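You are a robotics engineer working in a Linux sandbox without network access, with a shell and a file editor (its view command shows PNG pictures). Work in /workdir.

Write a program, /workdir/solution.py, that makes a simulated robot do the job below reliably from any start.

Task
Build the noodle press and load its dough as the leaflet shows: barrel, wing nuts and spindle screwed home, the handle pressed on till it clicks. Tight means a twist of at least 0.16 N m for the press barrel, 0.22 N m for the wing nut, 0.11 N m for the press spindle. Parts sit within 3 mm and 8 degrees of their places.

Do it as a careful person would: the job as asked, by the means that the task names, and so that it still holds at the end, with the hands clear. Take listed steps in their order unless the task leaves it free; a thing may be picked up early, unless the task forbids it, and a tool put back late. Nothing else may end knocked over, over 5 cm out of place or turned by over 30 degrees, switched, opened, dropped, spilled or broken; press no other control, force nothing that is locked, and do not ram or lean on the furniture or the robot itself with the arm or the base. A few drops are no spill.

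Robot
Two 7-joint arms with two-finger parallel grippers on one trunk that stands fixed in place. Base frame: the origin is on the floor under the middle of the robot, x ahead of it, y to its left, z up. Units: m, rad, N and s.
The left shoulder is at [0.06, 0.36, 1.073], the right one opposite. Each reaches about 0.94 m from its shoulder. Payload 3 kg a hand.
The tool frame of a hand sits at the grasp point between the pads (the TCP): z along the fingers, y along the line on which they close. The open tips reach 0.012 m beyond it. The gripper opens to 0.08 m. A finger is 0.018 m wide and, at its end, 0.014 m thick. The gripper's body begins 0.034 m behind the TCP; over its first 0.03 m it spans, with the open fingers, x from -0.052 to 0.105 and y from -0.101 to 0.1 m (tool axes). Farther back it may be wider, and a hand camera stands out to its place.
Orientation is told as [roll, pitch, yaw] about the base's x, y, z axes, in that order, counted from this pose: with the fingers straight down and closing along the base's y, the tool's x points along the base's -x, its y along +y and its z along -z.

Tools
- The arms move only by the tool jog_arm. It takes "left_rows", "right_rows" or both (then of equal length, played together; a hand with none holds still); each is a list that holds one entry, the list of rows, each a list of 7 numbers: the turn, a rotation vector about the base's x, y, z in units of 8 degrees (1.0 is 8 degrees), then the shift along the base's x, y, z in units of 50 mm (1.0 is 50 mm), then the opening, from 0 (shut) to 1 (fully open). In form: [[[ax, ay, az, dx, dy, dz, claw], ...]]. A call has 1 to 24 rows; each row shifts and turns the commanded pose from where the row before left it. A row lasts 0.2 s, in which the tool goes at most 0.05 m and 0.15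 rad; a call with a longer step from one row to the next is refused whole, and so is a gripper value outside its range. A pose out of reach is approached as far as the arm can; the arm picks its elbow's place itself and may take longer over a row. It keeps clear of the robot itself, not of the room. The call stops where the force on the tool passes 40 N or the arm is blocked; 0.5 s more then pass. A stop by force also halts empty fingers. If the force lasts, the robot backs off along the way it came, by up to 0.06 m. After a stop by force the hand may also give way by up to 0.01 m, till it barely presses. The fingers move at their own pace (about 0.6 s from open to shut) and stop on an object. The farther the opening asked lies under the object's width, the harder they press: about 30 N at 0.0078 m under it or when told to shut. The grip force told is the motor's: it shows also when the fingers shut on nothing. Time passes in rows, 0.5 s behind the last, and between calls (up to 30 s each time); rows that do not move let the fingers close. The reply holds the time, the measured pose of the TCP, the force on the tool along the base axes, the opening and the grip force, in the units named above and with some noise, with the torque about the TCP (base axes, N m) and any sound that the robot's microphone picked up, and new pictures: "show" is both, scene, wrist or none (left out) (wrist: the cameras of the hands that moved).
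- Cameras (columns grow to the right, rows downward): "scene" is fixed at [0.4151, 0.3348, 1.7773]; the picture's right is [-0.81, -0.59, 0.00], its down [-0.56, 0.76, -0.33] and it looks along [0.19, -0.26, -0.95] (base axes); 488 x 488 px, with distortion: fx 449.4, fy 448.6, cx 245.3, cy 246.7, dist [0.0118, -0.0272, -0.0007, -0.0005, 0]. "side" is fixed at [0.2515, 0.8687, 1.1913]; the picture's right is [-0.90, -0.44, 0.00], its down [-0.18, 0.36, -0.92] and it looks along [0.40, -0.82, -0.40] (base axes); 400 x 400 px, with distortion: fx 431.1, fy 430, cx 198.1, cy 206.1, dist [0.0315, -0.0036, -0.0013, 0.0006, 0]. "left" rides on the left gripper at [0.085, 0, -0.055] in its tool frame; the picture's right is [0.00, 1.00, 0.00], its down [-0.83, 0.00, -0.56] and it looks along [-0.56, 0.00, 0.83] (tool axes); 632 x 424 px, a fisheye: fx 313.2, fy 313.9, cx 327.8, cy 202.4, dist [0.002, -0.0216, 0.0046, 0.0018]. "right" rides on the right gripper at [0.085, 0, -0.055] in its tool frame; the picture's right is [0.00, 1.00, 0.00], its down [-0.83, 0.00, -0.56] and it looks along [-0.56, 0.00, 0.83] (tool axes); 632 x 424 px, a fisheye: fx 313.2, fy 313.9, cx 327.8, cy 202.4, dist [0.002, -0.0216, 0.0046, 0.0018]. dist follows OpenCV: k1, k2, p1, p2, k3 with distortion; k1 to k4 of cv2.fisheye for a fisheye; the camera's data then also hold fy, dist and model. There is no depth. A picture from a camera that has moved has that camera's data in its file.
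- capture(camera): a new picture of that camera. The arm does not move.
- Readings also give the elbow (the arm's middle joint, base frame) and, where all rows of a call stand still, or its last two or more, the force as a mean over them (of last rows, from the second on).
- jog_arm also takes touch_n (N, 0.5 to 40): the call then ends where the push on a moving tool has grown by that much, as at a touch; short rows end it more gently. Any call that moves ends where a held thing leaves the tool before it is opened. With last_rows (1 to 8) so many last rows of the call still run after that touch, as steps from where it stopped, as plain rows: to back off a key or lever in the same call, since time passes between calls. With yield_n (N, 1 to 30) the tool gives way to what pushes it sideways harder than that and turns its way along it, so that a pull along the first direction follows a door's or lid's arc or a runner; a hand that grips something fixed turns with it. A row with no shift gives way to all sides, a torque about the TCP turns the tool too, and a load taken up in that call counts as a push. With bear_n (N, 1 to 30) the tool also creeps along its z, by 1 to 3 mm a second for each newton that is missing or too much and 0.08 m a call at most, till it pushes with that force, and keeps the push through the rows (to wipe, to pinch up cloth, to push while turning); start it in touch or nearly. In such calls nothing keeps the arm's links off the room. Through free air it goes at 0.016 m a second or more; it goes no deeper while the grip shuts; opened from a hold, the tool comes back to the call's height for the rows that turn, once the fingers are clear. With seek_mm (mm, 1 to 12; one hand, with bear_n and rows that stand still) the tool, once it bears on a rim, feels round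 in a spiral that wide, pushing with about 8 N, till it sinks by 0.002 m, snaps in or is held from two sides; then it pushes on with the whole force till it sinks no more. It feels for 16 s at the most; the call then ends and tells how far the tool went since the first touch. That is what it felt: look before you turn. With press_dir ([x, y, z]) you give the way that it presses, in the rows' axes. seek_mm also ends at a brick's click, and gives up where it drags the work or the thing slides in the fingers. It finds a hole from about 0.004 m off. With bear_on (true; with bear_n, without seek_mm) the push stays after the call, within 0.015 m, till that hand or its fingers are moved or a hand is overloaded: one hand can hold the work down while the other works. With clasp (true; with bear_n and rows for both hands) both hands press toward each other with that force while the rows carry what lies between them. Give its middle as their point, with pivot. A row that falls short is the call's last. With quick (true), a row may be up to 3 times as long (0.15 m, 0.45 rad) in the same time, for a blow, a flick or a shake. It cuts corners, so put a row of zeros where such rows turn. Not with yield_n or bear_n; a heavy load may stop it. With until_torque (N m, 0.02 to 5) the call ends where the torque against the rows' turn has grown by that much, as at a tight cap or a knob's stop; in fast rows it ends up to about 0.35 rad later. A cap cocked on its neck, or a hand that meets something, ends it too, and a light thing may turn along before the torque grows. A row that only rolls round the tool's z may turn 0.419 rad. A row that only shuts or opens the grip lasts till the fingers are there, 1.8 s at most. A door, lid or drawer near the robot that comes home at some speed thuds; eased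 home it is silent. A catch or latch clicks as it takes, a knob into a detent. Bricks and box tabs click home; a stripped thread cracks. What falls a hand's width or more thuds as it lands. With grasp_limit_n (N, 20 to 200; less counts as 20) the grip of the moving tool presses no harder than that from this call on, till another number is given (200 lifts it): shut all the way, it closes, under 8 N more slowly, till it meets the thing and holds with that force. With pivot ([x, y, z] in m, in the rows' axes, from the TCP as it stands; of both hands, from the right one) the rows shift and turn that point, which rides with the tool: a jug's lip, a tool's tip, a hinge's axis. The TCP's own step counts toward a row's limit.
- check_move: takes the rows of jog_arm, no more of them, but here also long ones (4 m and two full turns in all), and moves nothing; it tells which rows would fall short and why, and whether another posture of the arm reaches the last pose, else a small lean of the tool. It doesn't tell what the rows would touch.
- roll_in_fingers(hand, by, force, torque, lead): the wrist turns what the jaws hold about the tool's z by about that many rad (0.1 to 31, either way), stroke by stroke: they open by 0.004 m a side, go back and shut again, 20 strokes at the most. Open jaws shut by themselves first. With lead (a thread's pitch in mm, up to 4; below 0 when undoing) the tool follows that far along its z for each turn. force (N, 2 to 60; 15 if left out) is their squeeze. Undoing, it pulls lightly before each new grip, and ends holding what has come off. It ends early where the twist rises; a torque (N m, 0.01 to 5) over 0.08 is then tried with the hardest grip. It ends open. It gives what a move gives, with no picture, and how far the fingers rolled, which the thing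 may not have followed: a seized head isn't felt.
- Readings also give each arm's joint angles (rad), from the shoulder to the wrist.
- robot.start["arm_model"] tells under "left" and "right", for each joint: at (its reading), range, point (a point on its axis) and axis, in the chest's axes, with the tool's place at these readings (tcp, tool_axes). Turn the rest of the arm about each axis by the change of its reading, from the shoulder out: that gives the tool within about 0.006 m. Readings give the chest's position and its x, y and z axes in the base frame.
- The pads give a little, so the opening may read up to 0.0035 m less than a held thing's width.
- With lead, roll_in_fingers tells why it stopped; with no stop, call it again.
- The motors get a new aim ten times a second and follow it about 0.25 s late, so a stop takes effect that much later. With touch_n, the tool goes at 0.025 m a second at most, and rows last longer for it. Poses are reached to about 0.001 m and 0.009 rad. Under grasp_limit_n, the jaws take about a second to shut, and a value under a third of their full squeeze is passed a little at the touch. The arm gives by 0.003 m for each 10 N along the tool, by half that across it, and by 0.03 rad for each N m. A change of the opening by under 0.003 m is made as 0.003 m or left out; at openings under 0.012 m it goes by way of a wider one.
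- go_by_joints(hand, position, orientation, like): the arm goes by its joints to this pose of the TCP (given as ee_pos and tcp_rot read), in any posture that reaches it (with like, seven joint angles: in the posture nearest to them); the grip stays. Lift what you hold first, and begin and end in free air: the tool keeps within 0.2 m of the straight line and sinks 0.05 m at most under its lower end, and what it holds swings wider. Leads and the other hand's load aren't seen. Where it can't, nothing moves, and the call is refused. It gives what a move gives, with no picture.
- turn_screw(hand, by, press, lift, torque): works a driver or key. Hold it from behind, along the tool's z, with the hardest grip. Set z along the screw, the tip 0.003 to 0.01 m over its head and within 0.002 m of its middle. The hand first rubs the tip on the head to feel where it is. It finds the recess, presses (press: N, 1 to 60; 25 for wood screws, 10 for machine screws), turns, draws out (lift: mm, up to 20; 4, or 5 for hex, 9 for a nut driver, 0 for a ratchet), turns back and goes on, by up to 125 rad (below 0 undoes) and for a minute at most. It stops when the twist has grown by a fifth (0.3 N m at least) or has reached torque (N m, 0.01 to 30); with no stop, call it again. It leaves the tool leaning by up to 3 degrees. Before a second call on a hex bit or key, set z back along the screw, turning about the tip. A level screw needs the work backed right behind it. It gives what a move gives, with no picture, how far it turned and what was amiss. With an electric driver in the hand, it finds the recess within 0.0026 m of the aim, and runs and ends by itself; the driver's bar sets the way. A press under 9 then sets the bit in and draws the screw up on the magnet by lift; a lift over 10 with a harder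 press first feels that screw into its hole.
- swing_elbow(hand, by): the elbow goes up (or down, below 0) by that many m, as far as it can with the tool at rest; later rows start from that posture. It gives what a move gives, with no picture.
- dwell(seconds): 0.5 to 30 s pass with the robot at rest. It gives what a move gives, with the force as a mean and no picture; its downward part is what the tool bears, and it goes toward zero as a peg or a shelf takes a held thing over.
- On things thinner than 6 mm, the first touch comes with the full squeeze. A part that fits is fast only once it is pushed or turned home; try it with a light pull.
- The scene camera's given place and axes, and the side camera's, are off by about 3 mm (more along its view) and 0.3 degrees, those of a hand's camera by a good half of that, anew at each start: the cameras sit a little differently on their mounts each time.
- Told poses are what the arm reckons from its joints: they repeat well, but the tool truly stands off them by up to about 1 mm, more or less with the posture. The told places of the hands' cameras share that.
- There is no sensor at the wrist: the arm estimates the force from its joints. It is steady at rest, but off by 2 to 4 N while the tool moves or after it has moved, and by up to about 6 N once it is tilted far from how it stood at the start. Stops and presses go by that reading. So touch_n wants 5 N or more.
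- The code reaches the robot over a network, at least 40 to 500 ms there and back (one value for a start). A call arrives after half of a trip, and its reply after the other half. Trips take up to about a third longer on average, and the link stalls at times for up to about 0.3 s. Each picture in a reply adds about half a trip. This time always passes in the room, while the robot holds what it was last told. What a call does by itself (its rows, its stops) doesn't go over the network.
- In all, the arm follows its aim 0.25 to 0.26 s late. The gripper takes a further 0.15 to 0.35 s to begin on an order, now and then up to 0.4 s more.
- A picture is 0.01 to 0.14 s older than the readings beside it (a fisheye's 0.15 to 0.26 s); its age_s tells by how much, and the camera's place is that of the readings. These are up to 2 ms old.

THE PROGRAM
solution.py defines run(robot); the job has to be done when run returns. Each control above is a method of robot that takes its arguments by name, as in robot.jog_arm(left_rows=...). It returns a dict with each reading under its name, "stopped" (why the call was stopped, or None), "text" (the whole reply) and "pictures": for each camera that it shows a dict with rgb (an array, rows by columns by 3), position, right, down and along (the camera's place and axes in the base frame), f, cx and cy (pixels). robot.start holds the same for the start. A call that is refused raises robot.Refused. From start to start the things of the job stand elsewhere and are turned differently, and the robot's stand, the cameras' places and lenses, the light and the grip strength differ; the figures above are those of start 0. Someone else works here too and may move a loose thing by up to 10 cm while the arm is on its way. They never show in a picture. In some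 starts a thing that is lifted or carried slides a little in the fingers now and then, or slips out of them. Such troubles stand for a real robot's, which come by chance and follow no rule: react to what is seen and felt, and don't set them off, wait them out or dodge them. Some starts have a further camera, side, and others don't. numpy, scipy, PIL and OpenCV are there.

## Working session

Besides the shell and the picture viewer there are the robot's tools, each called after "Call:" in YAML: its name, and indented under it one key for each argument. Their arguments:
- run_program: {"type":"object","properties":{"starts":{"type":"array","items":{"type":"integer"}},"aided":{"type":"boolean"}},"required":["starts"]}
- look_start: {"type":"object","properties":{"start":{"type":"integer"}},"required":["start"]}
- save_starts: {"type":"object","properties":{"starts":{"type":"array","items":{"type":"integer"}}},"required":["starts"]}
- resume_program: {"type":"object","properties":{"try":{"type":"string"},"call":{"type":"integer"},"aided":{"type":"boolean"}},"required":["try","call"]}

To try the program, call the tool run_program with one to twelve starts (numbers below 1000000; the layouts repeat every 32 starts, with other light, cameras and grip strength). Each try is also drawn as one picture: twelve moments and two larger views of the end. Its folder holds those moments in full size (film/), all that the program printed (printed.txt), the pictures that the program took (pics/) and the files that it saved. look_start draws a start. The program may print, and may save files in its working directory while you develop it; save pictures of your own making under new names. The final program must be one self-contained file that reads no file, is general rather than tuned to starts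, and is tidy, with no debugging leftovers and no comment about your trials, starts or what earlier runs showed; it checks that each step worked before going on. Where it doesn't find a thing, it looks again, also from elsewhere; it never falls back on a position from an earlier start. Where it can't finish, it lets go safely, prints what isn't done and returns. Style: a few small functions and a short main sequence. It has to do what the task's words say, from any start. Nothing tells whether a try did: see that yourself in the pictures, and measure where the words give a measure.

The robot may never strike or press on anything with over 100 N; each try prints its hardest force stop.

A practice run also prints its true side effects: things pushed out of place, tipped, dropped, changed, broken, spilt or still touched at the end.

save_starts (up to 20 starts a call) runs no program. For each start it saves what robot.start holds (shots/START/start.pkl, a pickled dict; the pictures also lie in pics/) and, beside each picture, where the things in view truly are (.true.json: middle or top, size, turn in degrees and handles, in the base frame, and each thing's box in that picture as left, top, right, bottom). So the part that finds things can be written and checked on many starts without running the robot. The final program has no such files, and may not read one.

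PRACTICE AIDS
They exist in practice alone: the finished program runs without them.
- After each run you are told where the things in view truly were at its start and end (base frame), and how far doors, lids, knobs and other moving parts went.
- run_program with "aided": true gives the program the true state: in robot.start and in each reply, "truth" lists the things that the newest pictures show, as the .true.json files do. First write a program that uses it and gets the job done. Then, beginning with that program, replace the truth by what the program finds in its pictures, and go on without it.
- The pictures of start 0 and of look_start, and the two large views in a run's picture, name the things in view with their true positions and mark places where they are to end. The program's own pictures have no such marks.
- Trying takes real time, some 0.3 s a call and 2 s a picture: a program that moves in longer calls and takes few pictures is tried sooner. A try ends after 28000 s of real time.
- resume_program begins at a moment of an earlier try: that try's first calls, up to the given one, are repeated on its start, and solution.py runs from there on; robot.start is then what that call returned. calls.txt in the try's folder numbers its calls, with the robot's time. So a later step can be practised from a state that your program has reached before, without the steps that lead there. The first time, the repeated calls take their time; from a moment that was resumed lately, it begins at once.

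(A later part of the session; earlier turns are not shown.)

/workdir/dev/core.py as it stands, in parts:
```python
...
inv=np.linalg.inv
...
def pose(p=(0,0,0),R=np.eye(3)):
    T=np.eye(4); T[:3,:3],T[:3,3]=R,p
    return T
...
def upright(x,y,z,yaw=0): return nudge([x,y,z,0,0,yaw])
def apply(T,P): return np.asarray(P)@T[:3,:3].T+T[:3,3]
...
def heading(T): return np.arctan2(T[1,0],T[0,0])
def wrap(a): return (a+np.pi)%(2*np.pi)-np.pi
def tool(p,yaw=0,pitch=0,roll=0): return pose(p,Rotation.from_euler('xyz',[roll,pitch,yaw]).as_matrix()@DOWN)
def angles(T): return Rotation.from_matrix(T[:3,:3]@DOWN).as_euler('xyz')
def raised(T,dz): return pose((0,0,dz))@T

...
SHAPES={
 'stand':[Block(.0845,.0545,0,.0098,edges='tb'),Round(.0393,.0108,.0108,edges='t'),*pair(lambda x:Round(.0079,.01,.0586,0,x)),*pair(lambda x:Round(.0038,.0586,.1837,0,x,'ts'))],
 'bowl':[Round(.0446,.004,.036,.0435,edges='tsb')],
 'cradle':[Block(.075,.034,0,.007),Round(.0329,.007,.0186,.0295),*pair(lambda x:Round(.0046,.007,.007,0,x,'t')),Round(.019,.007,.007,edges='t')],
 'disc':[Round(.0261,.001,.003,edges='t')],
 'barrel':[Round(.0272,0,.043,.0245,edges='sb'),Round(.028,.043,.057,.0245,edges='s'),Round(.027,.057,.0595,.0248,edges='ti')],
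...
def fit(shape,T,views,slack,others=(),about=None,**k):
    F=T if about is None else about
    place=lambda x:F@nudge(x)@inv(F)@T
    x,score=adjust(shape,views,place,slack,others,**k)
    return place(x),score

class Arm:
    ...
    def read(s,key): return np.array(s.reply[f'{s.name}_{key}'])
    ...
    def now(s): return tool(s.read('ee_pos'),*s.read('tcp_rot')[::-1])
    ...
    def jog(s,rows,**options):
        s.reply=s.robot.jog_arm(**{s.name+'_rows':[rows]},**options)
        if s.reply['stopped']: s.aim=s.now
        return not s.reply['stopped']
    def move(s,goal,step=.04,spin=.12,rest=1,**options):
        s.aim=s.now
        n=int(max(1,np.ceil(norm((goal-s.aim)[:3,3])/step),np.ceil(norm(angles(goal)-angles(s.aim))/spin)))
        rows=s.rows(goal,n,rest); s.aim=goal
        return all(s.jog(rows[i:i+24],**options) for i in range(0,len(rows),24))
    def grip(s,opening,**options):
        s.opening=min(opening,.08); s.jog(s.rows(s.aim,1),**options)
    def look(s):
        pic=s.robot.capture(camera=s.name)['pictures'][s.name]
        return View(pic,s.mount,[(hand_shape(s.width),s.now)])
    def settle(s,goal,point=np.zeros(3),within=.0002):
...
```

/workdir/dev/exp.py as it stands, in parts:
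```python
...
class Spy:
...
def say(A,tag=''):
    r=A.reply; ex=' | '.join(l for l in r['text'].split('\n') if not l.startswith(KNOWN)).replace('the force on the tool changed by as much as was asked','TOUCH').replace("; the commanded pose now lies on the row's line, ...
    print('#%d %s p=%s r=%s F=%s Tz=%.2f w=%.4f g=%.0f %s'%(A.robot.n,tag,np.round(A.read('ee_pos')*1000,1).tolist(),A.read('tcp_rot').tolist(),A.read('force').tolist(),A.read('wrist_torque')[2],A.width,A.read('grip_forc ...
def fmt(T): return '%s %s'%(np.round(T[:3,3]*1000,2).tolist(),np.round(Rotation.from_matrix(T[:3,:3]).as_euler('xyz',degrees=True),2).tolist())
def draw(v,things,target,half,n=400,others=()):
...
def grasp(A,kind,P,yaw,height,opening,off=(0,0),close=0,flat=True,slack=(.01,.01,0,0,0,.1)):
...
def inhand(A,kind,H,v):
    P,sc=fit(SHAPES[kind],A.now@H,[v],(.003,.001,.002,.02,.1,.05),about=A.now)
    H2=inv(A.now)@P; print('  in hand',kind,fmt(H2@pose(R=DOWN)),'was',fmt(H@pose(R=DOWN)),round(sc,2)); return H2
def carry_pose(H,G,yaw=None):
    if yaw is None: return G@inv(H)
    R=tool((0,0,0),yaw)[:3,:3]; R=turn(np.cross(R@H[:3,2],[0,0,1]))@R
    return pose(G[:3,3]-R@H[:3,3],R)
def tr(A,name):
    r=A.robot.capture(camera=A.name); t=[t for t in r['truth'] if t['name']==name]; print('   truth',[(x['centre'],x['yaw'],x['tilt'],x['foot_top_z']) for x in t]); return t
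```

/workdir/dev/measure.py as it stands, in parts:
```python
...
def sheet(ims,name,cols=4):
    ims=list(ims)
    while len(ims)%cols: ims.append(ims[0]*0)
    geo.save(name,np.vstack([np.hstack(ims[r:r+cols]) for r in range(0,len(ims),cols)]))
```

Call:
resume_program:
  try: "runs/009_start5"
  call: 154
  aided: true

```text
start 5: the program ran to its end; ended at 483 s after 167 calls; force stops 0; side effects: none; picture: runs/014_start5/film.png
truly, at the start (base frame, m): press stand middle [0.526, 0.063, 0.832], turned -95.0 degrees; noodle bowl middle [0.505, 0.41, 0.762], turned -90.0 degrees; barrel cradle middle [0.402, 0.374, 0.762], turned -90.0 degrees; noodle disc middle [0.403, 0.246, 0.755], turned -90.0 degrees; press piston middle [0.4, -0.285, 0.758], turned -90.0 degrees; press bridge middle [0.488, 0.496, 0.749], turned -176.0 degrees; dough lump middle [0.4, -0.117, 0.756], turned -90.0 degrees; spacer tube middle [0.595, -0.11, 0.789], turned -90.0 degrees; dough lump middle [0.4, -0.192, 0.756], turned -90.0 degrees; spacer tube middle [0.595, -0.165, 0.789], turned -90.0 degrees; press barrel middle [0.5, 0.275, 0.774], turned -90.0 degrees; wing nut middle [0.49, -0.115, 0.754], turned -90.0 degrees; wing nut middle [0.49, -0.28, 0.754], turned -90.0 degrees; press spindle middle [0.515, -0.205, 0.782], turned -90.0 degrees; press handle middle [0.595, -0.255, 0.753], turned -90.0 degrees; red tray middle [0.495, -0.2, 0.755], turned -90.0 degrees
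truly, at the end (base frame, m): press stand middle [0.526, 0.063, 0.832], turned -95.0 degrees; noodle bowl middle [0.526, 0.063, 0.77], turned -94.0 degrees; barrel cradle middle [0.527, 0.062, 0.809], turned -95.0 degrees; press piston middle [0.526, 0.062, 0.85], turned -44.0 degrees; press bridge middle [0.527, 0.064, 0.917], turned 85.0 degrees; dough lump middle [0.4, -0.117, 0.756], turned -90.0 degrees; spacer tube middle [0.531, 0.123, 0.853], turned -96.0 degrees; dough lump middle [0.526, 0.06, 0.824], turned -45.0 degrees; spacer tube middle [0.521, 0.003, 0.853], turned -91.0 degrees; press barrel middle [0.527, 0.062, 0.842], turned -133.0 degrees; wing nut middle [0.49, -0.115, 0.754], turned -90.0 degrees; wing nut middle [0.49, -0.28, 0.754], turned -90.0 degrees; press spindle middle [0.515, -0.205, 0.782], turned -90.0 degrees; press handle middle [0.595, -0.255, 0.753], turned -90.0 degrees; red tray middle [0.495, -0.2, 0.755], turned -90.0 degrees; blue tray middle [0.488, 0.335, 0.746], turned -90.0 degrees
0.52, 87.2] [0.0, -0.23, 89.67] 0.79
  stand [526.57, 62.06, 740.01] [0.04, 0.05, -95.53] 0.77
#110 thread p=[532.1, 121.0, 1003.9] r=[0.004, 0.002, 1.475] F=[-0.5, -0.4, -0.9] Tz=0.05 w=0.0175 g=30 
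[-60.42, -0.15, 175.98] [0.14, 0.07, 90.34]
#111 down p=[532.3, 121.8, 895.0] r=[0.009, 0.005, 1.475] F=[0.3, -0.7, -0.7] Tz=0.10 w=0.0175 g=30 stopped in row 21 (right hand): TOUCH
[-60.88, -0.53, 67.08] [-0.03, 0.35, 90.34]
   truth [([0.531, 0.123, 0.853], -96.0, 0, [0.808, 0.898]), ([0.595, -0.165, 0.789], -90.0, 0, [0.744, 0.834])]
spacer at [595.16, -164.72, 744.0] [0.0, 0.0, -0.0] 0.84
#126 gripped p=[595.0, -164.1, 831.4] r=[-0.005, -0.002, 1.571] F=[-0.6, -0.5, -0.1] Tz=0.07 w=0.0175 g=30 
#127 lifted p=[594.7, -164.7, 1030.4] r=[-0.002, -0.002, 1.569] F=[0.0, -0.1, -2.2] Tz=-0.14 w=0.0175 g=29 
  in hand spacer [0.66, -0.1, 87.45] [-0.51, -0.01, 90.03] was [0.79, 0.28, 87.4] [0.11, 0.29, 90.01] 0.74
  stand [526.8, 62.35, 740.01] [0.04, 0.05, -95.4] 0.64
#137 thread p=[521.5, 3.7, 1003.3] r=[-0.002, 0.004, 1.475] F=[-0.2, -0.6, -0.7] Tz=0.19 w=0.0175 g=30 
[59.75, 0.62, 175.89] [0.24, -0.09, 89.88]
#138 down p=[521.7, 3.9, 896.3] r=[-0.002, 0.004, 1.475] F=[-1.7, -0.6, 0.1] Tz=0.14 w=0.0175 g=30 stopped in row 20 (right hand): TOUCH
[59.62, 0.74, 68.89] [0.24, -0.09, 89.88]
   truth [([0.531, 0.123, 0.853], -96.0, 0, [0.808, 0.898]), ([0.521, 0.003, 0.853], -91.0, 0, [0.808, 0.898])]
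bridge at [488.86, 496.54, 740.0] [0.0, 0.0, -175.67] 0.67
#154 gripped p=[488.5, 496.4, 764.8] r=[-0.006, 0.003, 0.072] F=[-0.9, 0.7, 1.1] Tz=0.06 w=0.0245 g=30 hardest press of base, trunk or arm so far: 71 N | stops so far: 1
#155 lifted p=[488.3, 496.2, 989.6] r=[-0.006, 0.003, 0.072] F=[-1.3, 1.3, -1.5] Tz=-0.08 w=0.0245 g=30 hardest press of base, trunk or arm so far: 71 N | stops so far: 1
  in hand bridge [0.3, -0.17, 24.69] [-0.07, -0.13, -0.25] was [-0.45, 0.26, 24.8] [-0.34, -0.17, -0.2] 0.71
  stand [526.32, 63.52, 740.0] [0.0, 0.0, -95.4] 0.74
#162 settled p=[526.6, 63.2, 953.2] r=[0.005, 0.002, -1.67] F=[-0.4, 1.1, -2.5] Tz=-0.04 w=0.0245 g=30 hardest press of base, trunk or arm so far: 71 N | stops so far: 1
[-0.05, 0.26, 188.51] [0.36, -0.02, -0.04]
#163 thread p=[526.2, 63.1, 932.8] r=[0.005, 0.002, -1.67] F=[-0.6, 2.1, -0.4] Tz=-0.07 w=0.0245 g=30 hardest press of base, trunk or arm so far: 71 N | stops so far: 1 | stopped in row 13 (left hand): TOUCH
[0.09, -0.13, 168.11] [0.36, -0.02, -0.04]
   truth [([0.527, 0.064, 0.917], 85.0, 3, [0.907, 0.927])]
```

```bash
cd /workdir; cat runs/014_start5/printed.txt | cut -c1-170 | head -50; tail -1 runs/014_start5/calls.txt
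```

```text
calib [0.62, 1.86, 0.01, 0.64, 0.84, 0.67, 1.13, 2.18, 1.77, -1.26, 0.98, 1.14] 0.66 [527.07, 62.53, 740.01] [0.04, 0.05, -95.35]
dough at [401.72, -117.28, 744.0] [0.0, 0.0, 0.0] 0.6
#23 gripped p=[401.8, -117.1, 765.2] r=[0.002, 0.003, 0.002] F=[-0.6, -0.5, -0.1] Tz=0.11 w=0.0320 g=9 
#24 lifted p=[401.2, -117.4, 989.9] r=[0.002, 0.003, 0.002] F=[-0.5, -0.6, 0.1] Tz=-0.06 w=0.0395 g=0 
  in hand dough [0.87, -0.56, 21.09] [-0.1, 1.76, 0.12] was [0.02, -0.22, 21.2] [0.11, -0.17, 0.11] 0.18
  stand [527.21, 62.87, 740.01] [0.04, 0.05, -95.3] 0.74
#33 dough down p=[526.9, 63.7, 885.0] r=[0.0, -0.033, 0.812] F=[-0.4, 0.2, -0.4] Tz=-0.02 w=0.0395 g=0 stopped in row 10 (right hand): TOUCH
[-0.42, 0.03, 123.88] [0.1, -0.07, 141.7]
#35 open p=[526.7, 63.9, 886.1] r=[0.0, -0.033, 0.812] F=[-0.1, -0.2, -0.7] Tz=-0.04 w=0.0585 g=0 
   truth [([0.4, -0.117, 0.756], -90.0, 0, [0.744, 0.768]), ([0.4, -0.192, 0.756], -90.0, 0, [0.744, 0.768])]
dough at [401.68, -192.59, 744.0] [0.0, 0.0, 0.0] 0.59
#50 gripped p=[402.0, -192.9, 764.8] r=[0.003, 0.001, 0.0] F=[0.7, -1.5, -0.5] Tz=0.17 w=0.0385 g=2 
#51 lifted p=[401.2, -193.1, 989.3] r=[0.003, 0.003, 0.0] F=[0.5, -1.1, -1.5] Tz=0.02 w=0.0385 g=2 
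  in hand dough [-0.56, 0.55, 20.34] [1.0, -4.65, 0.18] was [0.3, 0.25, 20.8] [0.17, -0.06, -0.0] 0.36
  stand [527.31, 62.86, 740.01] [0.04, 0.05, -95.32] 0.72
#60 dough down p=[529.1, 62.4, 885.6] r=[0.017, 0.077, 0.813] F=[-0.1, 0.5, -0.6] Tz=0.07 w=0.0385 g=2 stopped in row 8 (right hand): TOUCH
[0.42, 0.58, 125.28] [-0.04, -0.17, 141.65]
#62 open p=[529.3, 62.5, 886.6] r=[0.017, 0.077, 0.813] F=[0.2, 0.4, -0.5] Tz=0.04 w=0.0575 g=0 
   truth [([0.4, -0.117, 0.756], -90.0, 0, [0.744, 0.768]), ([0.526, 0.061, 0.824], -44.0, 0, [0.812, 0.836])]
piston at [401.29, -285.61, 744.0] [0.0, 0.0, 0.0] 0.6
#73 gripped p=[400.8, -285.4, 770.6] r=[0.002, -0.002, 0.002] F=[0.2, 0.0, -0.9] Tz=0.12 w=0.0175 g=30 
#74 lifted p=[400.6, -285.1, 990.3] r=[0.0, 0.001, 0.002] F=[-1.0, -0.6, -2.6] Tz=0.00 w=0.0175 g=30 
  in hand piston [-1.77, -0.53, 27.65] [0.76, 0.11, 0.09] was [-0.44, -0.27, 26.6] [0.11, 0.11, 0.11] 0.66
  stand [526.58, 62.89, 740.01] [0.04, 0.05, -95.3] 0.7
#83 piston down p=[525.6, 62.6, 883.1] r=[0.016, 0.002, 0.82] F=[-0.4, 0.0, -2.2] Tz=0.15 w=0.0175 g=30 stopped in row 14 (right hand): TOUCH
[-1.02, 0.24, 115.44] [0.15, 0.28, 142.19]
#85 open p=[526.0, 62.8, 884.6] r=[0.014, 0.002, 0.82] F=[-0.5, 0.4, 0.8] Tz=0.13 w=0.0305 g=0 
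   truth [([0.526, 0.062, 0.85], -44.0, 0, [0.836, 0.865])]
spacer at [595.23, -109.84, 744.0] [0.0, 0.0, -0.0] 0.8
#100 gripped p=[596.1, -110.0, 831.2] r=[0.004, 0.0, 1.565] F=[-1.1, -1.9, -1.3] Tz=-0.07 w=0.0175 g=30 
#101 lifted p=[595.7, -110.6, 1030.5] r=[0.005, 0.0, 1.565] F=[-1.4, -0.4, -1.5] Tz=0.00 w=0.0175 g=30 
  in hand spacer [-1.25, -0.26, 87.86] [-0.3, -0.2, 89.7] was [-0.16, 0.52, 87.2] [0.0, -0.23, 89.67] 0.79
  stand [526.57, 62.06, 740.01] [0.04, 0.05, -95.53] 0.77
#110 thread p=[532.1, 121.0, 1003.9] r=[0.004, 0.002, 1.475] F=[-0.5, -0.4, -0.9] Tz=0.05 w=0.0175 g=30 
[-60.42, -0.15, 175.98] [0.14, 0.07, 90.34]
#111 down p=[532.3, 121.8, 895.0] r=[0.009, 0.005, 1.475] F=[0.3, -0.7, -0.7] Tz=0.10 w=0.0175 g=30 stopped in row 21 (right hand): TOUCH
[-60.88, -0.53, 67.08] [-0.03, 0.35, 90.34]
   truth [([0.531, 0.123, 0.853], -96.0, 0, [0.808, 0.898]), ([0.595, -0.165, 0.789], -90.0, 0, [0.744, 0.834])]
spacer at [595.16, -164.72, 744.0] [0.0, 0.0, -0.0] 0.84
#126 gripped p=[595.0, -164.1, 831.4] r=[-0.005, -0.002, 1.571] F=[-0.6, -0.5, -0.1] Tz=0.07 w=0.0175 g=30 
#127 lifted p=[594.7, -164.7, 1030.4] r=[-0.002, -0.002, 1.569] F=[0.0, -0.1, -2.2] Tz=-0.14 w=0.0175 g=29 
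  in hand spacer [0.66, -0.1, 87.45] [-0.51, -0.01, 90.03] was [0.79, 0.28, 87.4] [0.11, 0.29, 90.01] 0.74
  stand [526.8, 62.35, 740.01] [0.04, 0.05, -95.4] 0.64
#137 thread p=[521.5, 3.7, 1003.3] r=[-0.002, 0.004, 1.475] F=[-0.2, -0.6, -0.7] Tz=0.19 w=0.0175 g=30 
[59.75, 0.62, 175.89] [0.24, -0.09, 89.88]
#138 down p=[521.7, 3.9, 896.3] r=[-0.002, 0.004, 1.475] F=[-1.7, -0.6, 0.1] Tz=0.14 w=0.0175 g=30 stopped in row 20 (right hand): TOUCH
[59.62, 0.74, 68.89] [0.24, -0.09, 89.88]
   truth [([0.531, 0.123, 0.853], -96.0, 0, [0.808, 0.898]), ([0.521, 0.003, 0.853], -91.0, 0, [0.808, 0.898])]
bridge at [488.86, 496.54, 740.0] [0.0, 0.0, -175.67] 0.67
#154 gripped p=[488.5, 496.4, 764.8] r=[-0.006, 0.003, 0.072] F=[-0.9, 0.7, 1.1] Tz=0.06 w=0.0245 g=30 hardest press of base, trunk or arm so far: 71 N | stops so far: 1
321 482.6 s jog_arm
```

View /workdir/view/t.png

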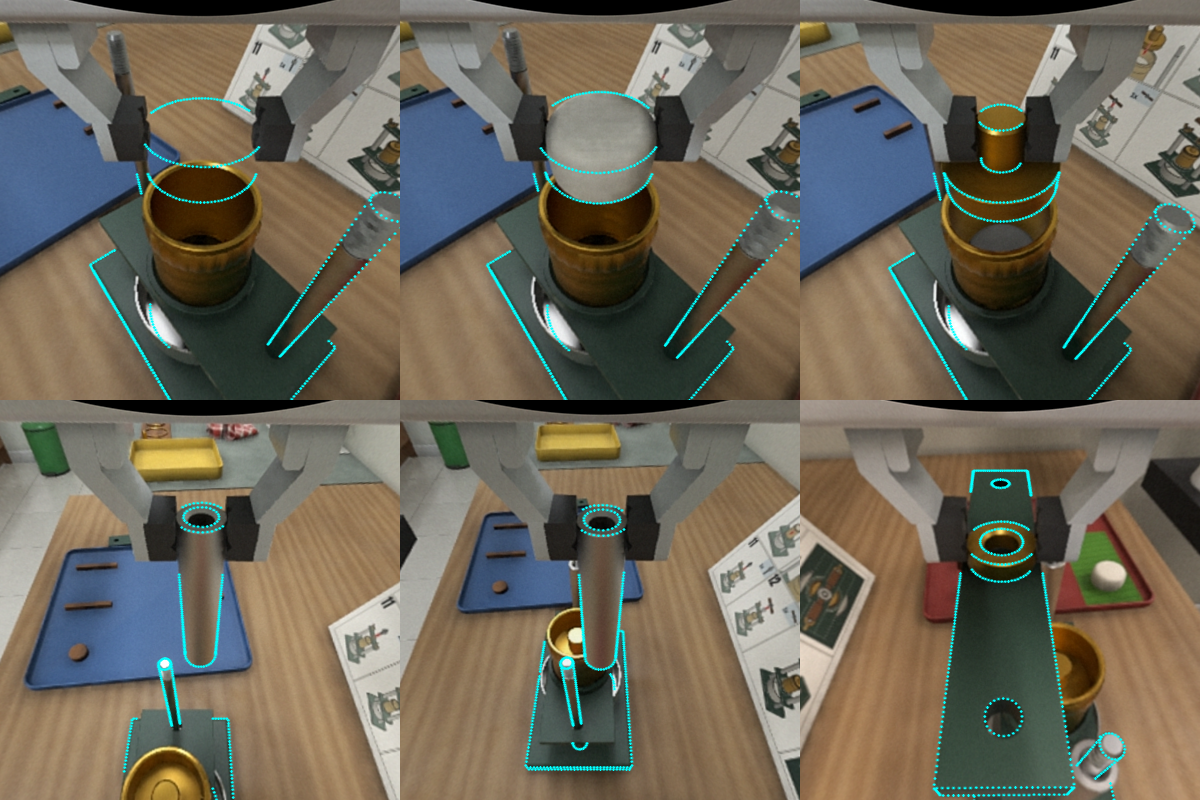

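```bash
cd /workdir
python3 -c "
import pickle,numpy as np
L=pickle.load(open('runs/014_start5/log.pkl','rb'))
for i in list(range(20,24))+list(range(136,150)):
    f,k,r=L[i]
    a='right' if 'right_rows' in k else 'left'
    print(i+1,f,a,r.get(a+'_ee_pos'),r.get(a+'_tcp_rot'),r.get(a+'_elbow'),r.get(a+'_joint angles'),r.get(a+'_gripper_width'),r.get('stopped'), 'PRESS' if 'hardest' in r['text'] else '')
"; ls runs/014_start5/film
```

```text
21 jog_arm right [0.4017, -0.1171, 0.7652] [0.002, 0.003, 0.002] [0.257, -0.316, 1.3302] [0.051, 0.424, 0.417, 2.569, -0.744, 0.244, 1.161] 0.058 None 
22 jog_arm right [0.4017, -0.1171, 0.7652] [0.002, 0.003, 0.002] [0.257, -0.3169, 1.3299] [0.051, 0.424, 0.417, 2.569, -0.744, 0.244, 1.161] 0.0325 stopped in row 1 (right hand): the held thing left the tool; the commanded pose is now the measured one 
23 jog_arm right [0.4018, -0.1171, 0.7652] [0.002, 0.003, 0.002] [0.257, -0.3169, 1.3299] [0.051, 0.424, 0.417, 2.569, -0.744, 0.244, 1.161] 0.032 None 
24 jog_arm right [0.4012, -0.1174, 0.9899] [0.002, 0.003, 0.002] [0.006, -0.29, 1.387] [-0.182, -0.386, 0.803, 2.583, 0.367, 0.867, 0.339] 0.0395 None 
137 jog_arm right [0.5215, 0.0037, 1.0033] [-0.002, 0.004, 1.475] [0.1232, -0.2099, 1.3561] [-1.52, -0.342, 2.122, 1.995, 0.344, 0.991, -1.04] 0.0175 None 
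138 jog_arm right [0.5217, 0.0039, 0.8963] [-0.002, 0.004, 1.475] [0.1391, -0.159, 1.318] [-1.653, -0.531, 2.285, 2.049, 0.553, 0.808, -1.173] 0.0175 stopped in row 20 (right hand): the force on the tool changed by as much as was asked; the commanded pose now lies on the row's line, as far along as the tool got 
139 jog_arm right [0.5217, 0.004, 0.8962] [-0.002, 0.004, 1.475] [0.1391, -0.159, 1.318] [-1.653, -0.531, 2.285, 2.049, 0.552, 0.808, -1.173] 0.0305 None 
140 jog_arm right [0.5213, 0.004, 1.016] [-0.002, 0.004, 1.475] [0.121, -0.2151, 1.359] [-1.499, -0.325, 2.098, 1.983, 0.326, 1.016, -1.028] 0.0305 None 
141 capture left None None None None None None 
142 jog_arm right [0.4685, -0.1684, 1.0228] [-0.002, 0.0, 0.712] [0.116, -0.4478, 1.3819] [-1.707, 0.4, 2.18, 2.442, -0.398, 0.974, 0.033] 0.0305 stopped in row 9 (right hand): the arm was blocked; the commanded pose is now the measured one PRESS
143 jog_arm left [0.4204, 0.4204, 1.0308] [0.002, 0.004, 0.0] [-0.0099, 0.2812, 1.3821] [-0.55, -0.553, 0.379, 2.688, 0.232, 0.99, -0.354] 0.04 None PRESS
144 jog_arm left [0.4874, 0.4965, 0.9893] [-0.005, -0.009, 0.068] [0.089, 0.3461, 1.398] [-0.674, -0.197, 0.363, 2.51, 0.106, 0.812, -0.321] 0.04 None PRESS
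145 jog_arm left [0.4875, 0.4954, 0.803] [0.003, 0.005, 0.068] [0.211, 0.4401, 1.3511] [-0.609, 0.3, 0.257, 2.546, -0.258, 0.318, -0.049] 0.04 None PRESS
146 capture left None None None None None None 
147 jog_arm left [0.4891, 0.4965, 0.7775] [-0.003, -0.003, 0.068] [0.2291, 0.455, 1.336] [-0.611, 0.386, 0.237, 2.522, -0.339, 0.257, 0.005] 0.04 None PRESS
148 jog_arm left [0.4891, 0.497, 0.7785] [0.004, -0.001, 0.073] [0.229, 0.4531, 1.336] [-0.599, 0.38, 0.227, 2.524, -0.344, 0.258, 0.019] 0.04 None PRESS
149 jog_arm left [0.4891, 0.496, 0.7775] [0.002, -0.001, 0.073] [0.2299, 0.4529, 1.3362] [-0.597, 0.384, 0.225, 2.522, -0.346, 0.257, 0.021] 0.04 None PRESS
150 jog_arm left [0.4892, 0.4966, 0.7782] [0.002, -0.002, 0.065] [0.2289, 0.4531, 1.3359] [-0.6, 0.382, 0.229, 2.524, -0.346, 0.257, 0.012] 0.04 None PRESS
00_232s.png
01_248s.png
02_279s.png
03_295s.png
04_311s.png
05_328s.png
06_366s.png
07_387s.png
08_407s.png
09_430s.png
10_477s.png
11_483s.png
```

View /workdir/runs/014_start5/film.png

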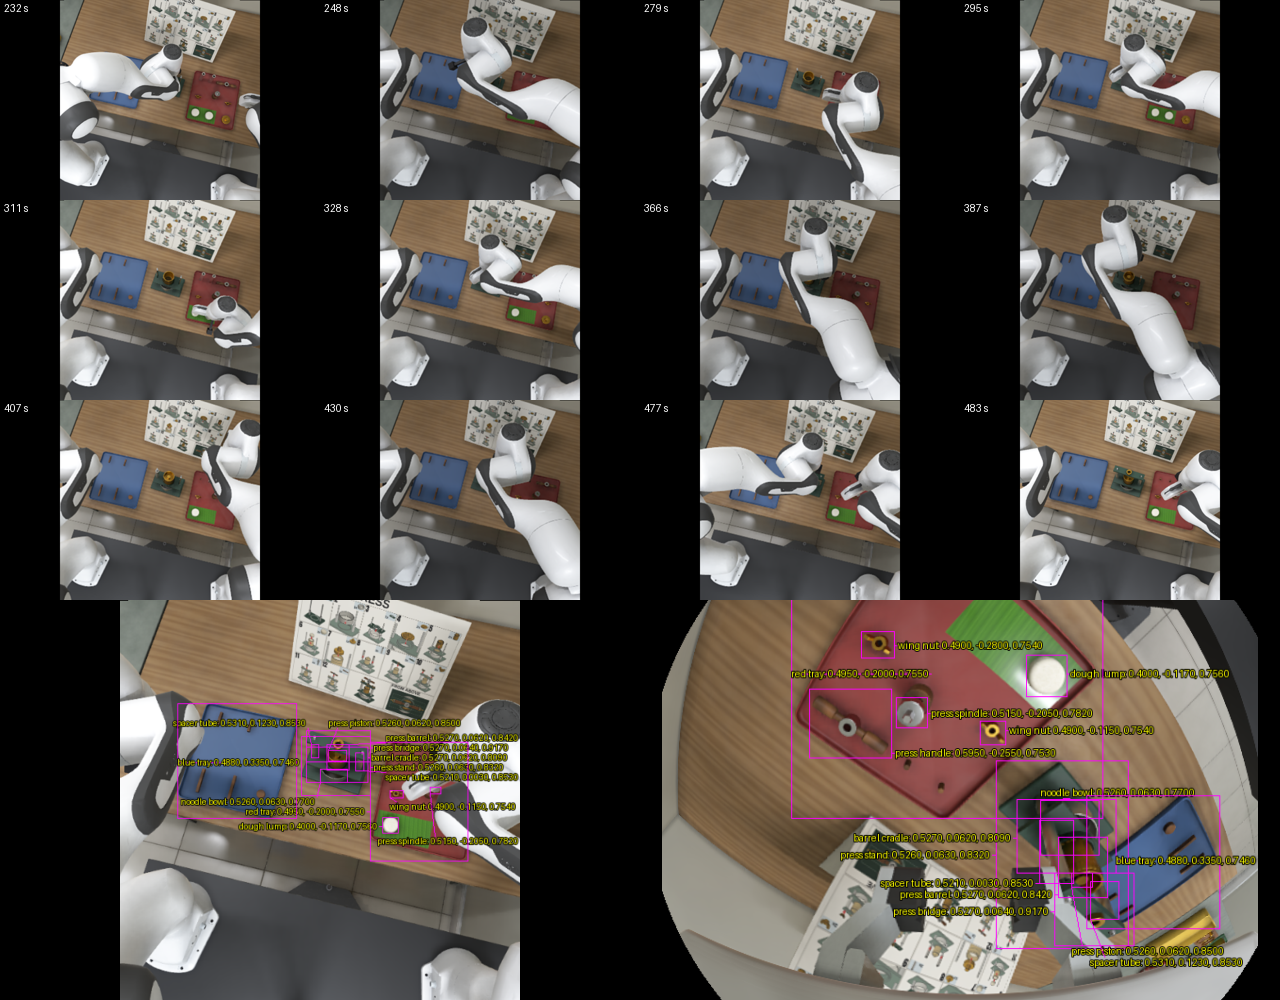

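```bash
cd /workdir
python3 -c "
import pickle,numpy as np
d=pickle.load(open('shots/5/start.pkl','rb'))
for a in ('left','right'):
    m=d['arm_model'][a]
    print(a,type(m), m.keys() if isinstance(m,dict) else '')
    for k,v in m.items():
        if isinstance(v,list) and isinstance(v[0],dict):
            for j in v: print('  ',j)
        else: print('  ',k,v)
"
cat > solution.py <<'EOF'
import sys; sys.path.insert(0,'/workdir/dev')
from exp import *
def run(robot):
    robot=Spy(robot); L=Arm(robot,'left'); R=Arm(robot,'right'); ims=[]
    L.opening=0
    L.move(L.now,rest=3,bear_n=8,seek_mm=3); say(L,'seek'); tr(L,'press bridge')
    L.move(raised(L.now,-.012),step=.002,touch_n=8); say(L,'down')
    L.grip(.04); L.move(raised(L.now,.1)); tr(L,'press bridge'); tr(L,'press stand')
    ims.append(draw(L.look(),[],[.526,.063,.9],.1,600))
    L.move(tool((.42,.42,1.03)))
    measure.sheet(ims,'t.png',1)
EOF
```

```text
left <class 'dict'> dict_keys(['at', 'range', 'point', 'axis', 'slides', 'tcp', 'tool_axes'])
   at [0.15324, 0.08919, 0.09739, 2.03872, -0.00942, 1.01491, 0.25499]
   range [[-2.86234, 2.86234], [-1.72788, 1.72788], [-2.86234, 2.86234], [0.10472, 3.03687], [-2.86234, 2.86234], [-0.57596, 3.12414], [-3.64774, 2.07694]]
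   point [[0.06, 0.36, 0.0], [0.06, 0.36, 0.0], [0.0878, 0.3557, 0.3147], [0.1674, 0.3353, 0.3074], [0.5252, 0.2427, 0.1746], [0.5252, 0.2427, 0.1746], [0.6103, 0.2204, 0.0675]]
   axis [[0.0, 0.0, -1.0], [0.1526, 0.9883, 0.0], [-0.0881, 0.0136, -0.996], [0.2476, 0.9688, -0.0087], [-0.8214, 0.2147, 0.5283], [0.2525, 0.9676, -0.0006], [0.0009, 0.0004, 1.0]]
   slides [False, False, False, False, False, False, False]
   tcp [0.6102, 0.2203, -0.0325]
   tool_axes [[-1.0, 0.0002, 0.0009], [0.0002, 1.0, -0.0004], [-0.0009, -0.0004, -1.0]]
right <class 'dict'> dict_keys(['at', 'range', 'point', 'axis', 'slides', 'tcp', 'tool_axes'])
   at [0.09896, -0.30421, 0.08221, 2.45009, 0.0281, 0.99379, 0.16162]
   range [[-2.86234, 2.86234], [-1.72788, 1.72788], [-2.86234, 2.86234], [0.10472, 3.03687], [-2.86234, 2.86234], [-0.57596, 3.12414], [-3.64774, 2.07694]]
   point [[0.06, -0.36, 0.0], [0.06, -0.36, 0.0], [-0.0342, -0.3694, 0.3015], [0.0432, -0.3549, 0.3261], [0.405, -0.2935, 0.1862], [0.405, -0.2935, 0.1862], [0.492, -0.2794, 0.0793]]
   axis [[0.0, 0.0, 1.0], [-0.0988, 0.9951, 0.0], [-0.2981, -0.0296, 0.9541], [-0.1765, 0.984, -0.0246], [0.8278, 0.1348, -0.5446], [-0.1614, 0.9869, -0.001], [0.0014, -0.0008, -1.0]]
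   slides [False, False, False, False, False, False, False]
   tcp [0.4921, -0.2794, -0.0207]
   tool_axes [[-1.0, -0.0005, -0.0014], [-0.0005, 1.0, -0.0008], [0.0014, -0.0008, -1.0]]
```

Call:
resume_program:
  try: "runs/014_start5"
  call: 317
  aided: true

```text
start 5: the program ran to its end; ended at 489 s after 9 calls; force stops 0; side effects: none; picture: runs/015_start5/film.png
truly, at the start (base frame, m): press stand middle [0.526, 0.063, 0.832], turned -95.0 degrees; noodle bowl middle [0.505, 0.41, 0.762], turned -90.0 degrees; barrel cradle middle [0.402, 0.374, 0.762], turned -90.0 degrees; noodle disc middle [0.403, 0.246, 0.755], turned -90.0 degrees; press piston middle [0.4, -0.285, 0.758], turned -90.0 degrees; press bridge middle [0.488, 0.496, 0.749], turned -176.0 degrees; dough lump middle [0.4, -0.117, 0.756], turned -90.0 degrees; spacer tube middle [0.595, -0.11, 0.789], turned -90.0 degrees; dough lump middle [0.4, -0.192, 0.756], turned -90.0 degrees; spacer tube middle [0.595, -0.165, 0.789], turned -90.0 degrees; press barrel middle [0.5, 0.275, 0.774], turned -90.0 degrees; wing nut middle [0.49, -0.115, 0.754], turned -90.0 degrees; wing nut middle [0.49, -0.28, 0.754], turned -90.0 degrees; press spindle middle [0.515, -0.205, 0.782], turned -90.0 degrees; press handle middle [0.595, -0.255, 0.753], turned -90.0 degrees; red tray middle [0.495, -0.2, 0.755], turned -90.0 degrees
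truly, at the end (base frame, m): press stand middle [0.526, 0.063, 0.832], turned -95.0 degrees; noodle bowl middle [0.526, 0.063, 0.77], turned -94.0 degrees; barrel cradle middle [0.527, 0.062, 0.809], turned -95.0 degrees; press piston middle [0.526, 0.062, 0.85], turned -44.0 degrees; press bridge middle [0.527, 0.062, 0.907], turned 85.0 degrees; dough lump middle [0.4, -0.117, 0.756], turned -90.0 degrees; spacer tube middle [0.531, 0.123, 0.853], turned -96.0 degrees; dough lump middle [0.526, 0.06, 0.824], turned -45.0 degrees; spacer tube middle [0.521, 0.003, 0.853], turned -95.0 degrees; press barrel middle [0.527, 0.062, 0.842], turned -132.0 degrees; wing nut middle [0.49, -0.115, 0.754], turned -90.0 degrees; wing nut middle [0.49, -0.28, 0.754], turned -90.0 degrees; press spindle middle [0.515, -0.205, 0.782], turned -90.0 degrees; press handle middle [0.595, -0.255, 0.753], turned -90.0 degrees; red tray middle [0.495, -0.2, 0.755], turned -90.0 degrees; blue tray middle [0.488, 0.335, 0.746], turned -90.0 degrees
#1 seek p=[526.0, 61.9, 922.9] r=[0.002, -0.006, -1.663] F=[-2.4, 0.6, 0.5] Tz=-0.03 w=0.0245 g=30 the left tool went since the first touch: [-0.0001, -0.0016, -0.0101] | stops so far: 1 | stopped in row 4 (left hand): it sank and bears again, or is held from two sides; the commanded pose is now the measured one
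   truth [([0.526, 0.062, 0.907], 85.0, 0, [0.898, 0.916])]
#3 down p=[526.2, 61.8, 922.9] r=[0.002, -0.006, -1.663] F=[-2.8, -0.1, 1.1] Tz=-0.02 w=0.0245 g=30 stops so far: 1 | stopped in row 4 (left hand): TOUCH
   truth [([0.527, 0.062, 0.907], 85.0, 0, [0.898, 0.916])]
   truth [([0.526, 0.063, 0.832], -95.0, 0, [0.74, 0.924])]
```

```bash
cd /workdir
cat >> dev/exp.py <<'EOF'
def posture(A,T):
    p=T[:3,3]-.207*T[:3,2]-A.shoulder; az=np.arctan2(p[1],p[0]); sg=1 if A.name=='left' else -1
    r,z=np.hypot(*p[:2])-.088,p[2]; d=np.hypot(r,z); a,b=.3266,.3928; g=np.arctan2(r,z)
    q2=g-np.arccos(min(1,(a*a+d*d-b*b)/(2*a*d)))-.2554; q4=g+np.arccos(min(1,(b*b+d*d-a*a)/(2*b*d)))+.2116-q2
    q7=wrap(sg*(angles(T)[2]-az)+.785)-.785
    return [float(q) for q in (-sg*az,q2,0,q4,0,np.pi-q2-q4,q7)]
def travel(A,T):
    t=A.reply['time']
    A.reply=A.robot.go_by_joints(hand=A.name,position=T[:3,3].tolist(),orientation=angles(T).tolist(),like=posture(A,T)); A.aim=A.now
    print('   travel %.1fs'%(A.reply['time']-t),np.round(posture(A,T),2).tolist(),A.read('joint angles').tolist(),np.round((A.now-T)[:3,3]*1000,1),A.reply['stopped'])
def twist(A,point,a,spin=.3,**k):
    n=int(np.ceil(abs(a)/spin)); return A.jog([[0,0,a/n/(8*deg),0,0,0,A.opening/.08]]*n,**k)
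EOF
cat > solution.py <<'EOF'
import sys; sys.path.insert(0,'/workdir/dev')
from exp import *
def run(robot):
    robot=Spy(robot); L=Arm(robot,'left'); R=Arm(robot,'right'); ims=[]
    SL,S,L.mount,R.mount=pickle.load(open('/workdir/dev/state014.pkl','rb')); sy=heading(S)
    built=[(SHAPES[k],S@pose((x,0,z))) for k,x,z in (('bowl',0,.012),('cradle',0,.06),('barrel',0,.072),('spacer',-.06,.068),('spacer',.06,.068),('bridge',0,.158))]
    def look_both(A,kind,H,S):
        v=A.look(); H=inhand(A,kind,H,v)
        S2,sc=fit(SHAPES['stand'],S,[v],(.003,.003,0,0,0,.02),[(SHAPES[kind],A.now@H)]+built); print('  stand',fmt(S2),round(sc,2))
        ims.append(draw(v,[(SHAPES[kind],A.now@H),(SHAPES['stand'],S2)]+built,A.now[:3,3]-[0,0,.02],.06))
        return H,S2
    travel(R,tool((.49,-.115,1.0),90*deg))
    H=grasp(R,'nut',upright(.49,-.115,.744,90*deg),90*deg,.015,.03)
    y=150*deg; x=.06
    travel(R,carry_pose(H,S@pose((x,0,.235)),y)); R.move(carry_pose(H,S@pose((x,0,.205)),y),rest=2); H,S2=look_both(R,'nut',H,S)
    R.settle(carry_pose(H,S2@pose((x,0,.188)),y),H[:3,3]); R.move(raised(R.aim,-.022),step=.002,touch_n=5); say(R,'thread'); print(fmt(inv(S)@R.now@H)); tr(R,'wing nut')
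    for k in range(30):
        ok=twist(R,None,-np.pi,bear_n=4,until_torque=.3); say(R,'turn'); tr(R,'wing nut')
        if not ok: break
        z=R.now[2,3]; R.grip(.046); twist(R,None,np.pi,.4); R.move(raised(R.now,z-R.now[2,3])); R.grip(0)
    R.grip(.04); R.move(raised(R.now,.04)); ims.append(draw(R.look(),[],apply(S,[x,0,.18]),.04))
    measure.sheet(ims,'t.png',2)
EOF
```

```text
(no output)
```

Call:
resume_program:
  try: "runs/015_start5"
  call: 326
  aided: true

```text
start 5: the program ran to its end; ended at 557 s after 47 calls; force stops 0; side effects: none; picture: runs/016_start5/film.png
truly, at the start (base frame, m): press stand middle [0.526, 0.063, 0.832], turned -95.0 degrees; noodle bowl middle [0.505, 0.41, 0.762], turned -90.0 degrees; barrel cradle middle [0.402, 0.374, 0.762], turned -90.0 degrees; noodle disc middle [0.403, 0.246, 0.755], turned -90.0 degrees; press piston middle [0.4, -0.285, 0.758], turned -90.0 degrees; press bridge middle [0.488, 0.496, 0.749], turned -176.0 degrees; dough lump middle [0.4, -0.117, 0.756], turned -90.0 degrees; spacer tube middle [0.595, -0.11, 0.789], turned -90.0 degrees; dough lump middle [0.4, -0.192, 0.756], turned -90.0 degrees; spacer tube middle [0.595, -0.165, 0.789], turned -90.0 degrees; press barrel middle [0.5, 0.275, 0.774], turned -90.0 degrees; wing nut middle [0.49, -0.115, 0.754], turned -90.0 degrees; wing nut middle [0.49, -0.28, 0.754], turned -90.0 degrees; press spindle middle [0.515, -0.205, 0.782], turned -90.0 degrees; press handle middle [0.595, -0.255, 0.753], turned -90.0 degrees; red tray middle [0.495, -0.2, 0.755], turned -90.0 degrees
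truly, at the end (base frame, m): press stand middle [0.527, 0.062, 0.832], turned -96.0 degrees; noodle bowl middle [0.527, 0.062, 0.77], turned -95.0 degrees; barrel cradle middle [0.527, 0.061, 0.809], turned -96.0 degrees; press piston middle [0.526, 0.061, 0.85], turned -44.0 degrees; press bridge middle [0.527, 0.061, 0.907], turned 84.0 degrees; dough lump middle [0.4, -0.117, 0.756], turned -90.0 degrees; spacer tube middle [0.532, 0.122, 0.853], turned -96.0 degrees; spacer tube middle [0.521, 0.002, 0.853], turned -96.0 degrees; press barrel middle [0.527, 0.061, 0.842], turned -133.0 degrees; wing nut middle [0.52, 0.002, 0.924], turned 94.0 degrees; wing nut middle [0.49, -0.28, 0.754], turned -90.0 degrees; press spindle middle [0.515, -0.205, 0.782], turned -90.0 degrees; press handle middle [0.595, -0.255, 0.753], turned -90.0 degrees; red tray middle [0.495, -0.2, 0.755], turned -90.0 degrees; blue tray middle [0.488, 0.335, 0.746], turned -90.0 degrees; leaflet middle [0.83, 0.04, 0.873], turned -97.0 degrees
   travel 4.5s [0.52, -0.07, 0.0, 2.34, 0.0, 0.86, -1.05] [0.318, -0.065, 0.199, 2.342, 0.017, 0.864, -1.065] [ 0.6 -0.2 -0.2] None
nut at [490.39, -114.01, 744.0] [0.0, 0.0, 91.42] 0.7
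#13 gripped p=[490.6, -113.5, 759.4] r=[-0.004, 0.0, 1.578] F=[0.4, 0.4, -0.5] Tz=0.04 w=0.0160 g=30 stops so far: 1
#14 lifted p=[490.0, -113.6, 990.0] r=[-0.004, 0.0, 1.578] F=[-0.3, 0.2, -1.5] Tz=-0.07 w=0.0160 g=30 stops so far: 1
   travel 2.1s [0.67, 0.2, 0.0, 2.03, 0.0, 0.91, -1.95] [0.599, 0.199, 0.072, 2.032, -0.014, 0.906, -1.943] [ 0.   0.4 -0.4] None
  in hand nut [0.81, 0.32, 14.5] [-0.61, -2.04, 0.14] was [0.51, 0.28, 15.4] [-0.23, -0.0, -1.01] 0.63
  stand [526.58, 62.15, 740.01] [0.04, 0.05, -95.27] 0.75
#23 thread p=[519.9, 3.4, 931.1] r=[-0.009, 0.037, 2.618] F=[-1.0, 0.6, -0.5] Tz=0.07 w=0.0160 g=30 stops so far: 1 | stopped in row 8 (right hand): TOUCH
[59.93, -0.07, 176.68] [0.15, 0.06, -114.72]
   truth [([0.521, 0.003, 0.926], -30.0, 0, [0.915, 0.936]), ([0.49, -0.28, 0.754], -90.0, 0, [0.744, 0.765])]
#25 turn p=[522.5, 1.8, 930.3] r=[-0.005, 0.033, -0.525] F=[5.2, -0.3, 3.2] Tz=0.04 w=0.0160 g=30 stops so far: 1
   truth [([0.521, 0.003, 0.925], 150.0, 0, [0.915, 0.936]), ([0.49, -0.28, 0.754], -90.0, 0, [0.744, 0.765])]
#31 turn p=[522.2, 1.7, 929.1] r=[-0.007, 0.031, -0.529] F=[2.2, -1.7, 3.8] Tz=-0.07 w=0.0160 g=30 stops so far: 1
   truth [([0.52, 0.003, 0.925], -30.0, 0, [0.914, 0.935]), ([0.49, -0.28, 0.754], -90.0, 0, [0.744, 0.765])]
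#37 turn p=[521.7, 1.8, 928.8] r=[-0.005, 0.031, -0.529] F=[3.3, -0.7, 3.4] Tz=0.05 w=0.0160 g=30 stops so far: 1
   truth [([0.52, 0.003, 0.924], 149.0, 0, [0.914, 0.935]), ([0.49, -0.28, 0.754], -90.0, 0, [0.744, 0.765])]
#43 turn p=[520.9, 2.9, 929.1] r=[-0.012, 0.035, 1.664] F=[0.9, 0.7, -2.4] Tz=0.05 w=0.0160 g=30 stops so far: 1 | stopped in row 4 (right hand): the torque grew by the amount asked; the commanded pose is now the measured one
   truth [([0.52, 0.002, 0.924], 94.0, 0, [0.913, 0.934]), ([0.49, -0.28, 0.754], -90.0, 0, [0.744, 0.765])]
```

```bash
cd /workdir; cat runs/016_start5/printed.txt | sed 's/hardest press[^|]*|//; s/stops so far: .//' | cut -c1-190 | head -70; tail -1 runs/016_start5/calls.txt
```

```text
   travel 4.5s [0.52, -0.07, 0.0, 2.34, 0.0, 0.86, -1.05] [0.318, -0.065, 0.199, 2.342, 0.017, 0.864, -1.065] [ 0.6 -0.2 -0.2] None
nut at [490.39, -114.01, 744.0] [0.0, 0.0, 91.42] 0.7
#13 gripped p=[490.6, -113.5, 759.4] r=[-0.004, 0.0, 1.578] F=[0.4, 0.4, -0.5] Tz=0.04 w=0.0160 g=30 
#14 lifted p=[490.0, -113.6, 990.0] r=[-0.004, 0.0, 1.578] F=[-0.3, 0.2, -1.5] Tz=-0.07 w=0.0160 g=30 
   travel 2.1s [0.67, 0.2, 0.0, 2.03, 0.0, 0.91, -1.95] [0.599, 0.199, 0.072, 2.032, -0.014, 0.906, -1.943] [ 0.   0.4 -0.4] None
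  in hand nut [0.81, 0.32, 14.5] [-0.61, -2.04, 0.14] was [0.51, 0.28, 15.4] [-0.23, -0.0, -1.01] 0.63
  stand [526.58, 62.15, 740.01] [0.04, 0.05, -95.27] 0.75
#23 thread p=[519.9, 3.4, 931.1] r=[-0.009, 0.037, 2.618] F=[-1.0, 0.6, -0.5] Tz=0.07 w=0.0160 g=30  | stopped in row 8 (right hand): TOUCH
[59.93, -0.07, 176.68] [0.15, 0.06, -114.72]
   truth [([0.521, 0.003, 0.926], -30.0, 0, [0.915, 0.936]), ([0.49, -0.28, 0.754], -90.0, 0, [0.744, 0.765])]
#25 turn p=[522.5, 1.8, 930.3] r=[-0.005, 0.033, -0.525] F=[5.2, -0.3, 3.2] Tz=0.04 w=0.0160 g=30 
   truth [([0.521, 0.003, 0.925], 150.0, 0, [0.915, 0.936]), ([0.49, -0.28, 0.754], -90.0, 0, [0.744, 0.765])]
#31 turn p=[522.2, 1.7, 929.1] r=[-0.007, 0.031, -0.529] F=[2.2, -1.7, 3.8] Tz=-0.07 w=0.0160 g=30 
   truth [([0.52, 0.003, 0.925], -30.0, 0, [0.914, 0.935]), ([0.49, -0.28, 0.754], -90.0, 0, [0.744, 0.765])]
#37 turn p=[521.7, 1.8, 928.8] r=[-0.005, 0.031, -0.529] F=[3.3, -0.7, 3.4] Tz=0.05 w=0.0160 g=30 
   truth [([0.52, 0.003, 0.924], 149.0, 0, [0.914, 0.935]), ([0.49, -0.28, 0.754], -90.0, 0, [0.744, 0.765])]
#43 turn p=[520.9, 2.9, 929.1] r=[-0.012, 0.035, 1.664] F=[0.9, 0.7, -2.4] Tz=0.05 w=0.0160 g=30  | stopped in row 4 (right hand): the torque grew by the amount asked; the commanded pose is 
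   truth [([0.52, 0.002, 0.924], 94.0, 0, [0.913, 0.934]), ([0.49, -0.28, 0.754], -90.0, 0, [0.744, 0.765])]
373 556.9 s capture
```

View /workdir/view/t.png

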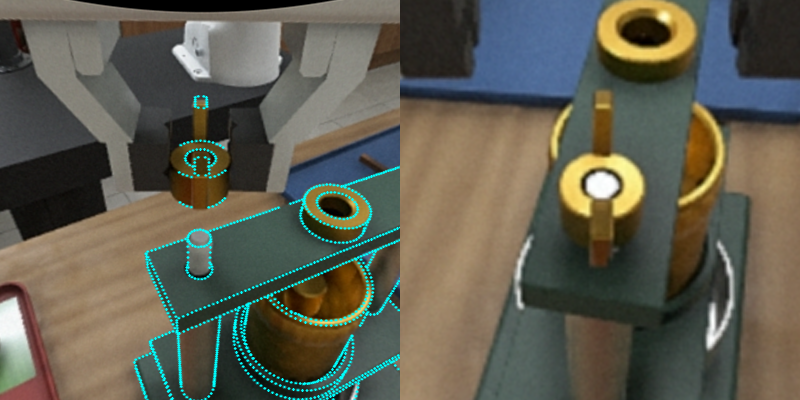

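```bash
cd /workdir
sed -i "s/    print('#%d %s p=/    ex=' | '.join(e for e in ex.split(' | ') if not e.startswith(('hardest','stops so'))).replace('; the commanded pose is now the measured one','')\n&/" dev/exp.py
cat > solution.py <<'EOF'
import sys; sys.path.insert(0,'/workdir/dev')
from exp import *
def run(robot):
    robot=Spy(robot); L=Arm(robot,'left'); R=Arm(robot,'right'); ims=[]
    SL,S,L.mount,R.mount=pickle.load(open('/workdir/dev/state014.pkl','rb')); sy=heading(S)
    R.opening=0
    for k in range(8):
        twist(R,None,-.1,.05); say(R,'step')
    tr(R,'wing nut')
    R.grip(.046); y=angles(R.now)[2]+np.pi/2*0; R.move(tool((.5207,.0028,.9285),y)); R.grip(0); say(R,'regrip')
    for k in range(14):
        ok=twist(R,None,-np.pi,.15,bear_n=3,until_torque=.3); say(R,'turn'); t=tr(R,'wing nut')
        if not ok: break
        z=R.now[2,3]; R.grip(.046); twist(R,None,np.pi,.4); R.move(raised(R.now,z-R.now[2,3])); R.grip(0)
    for k in range(6):
        twist(R,None,-.03,.03); say(R,'step')
    tr(R,'wing nut')
    R.grip(.04); R.move(raised(R.now,.04)); ims.append(draw(R.look(),[],apply(S,[.06,0,.18]),.04))
    measure.sheet(ims,'t.png',1)
EOF
```

```text
(no output)
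```

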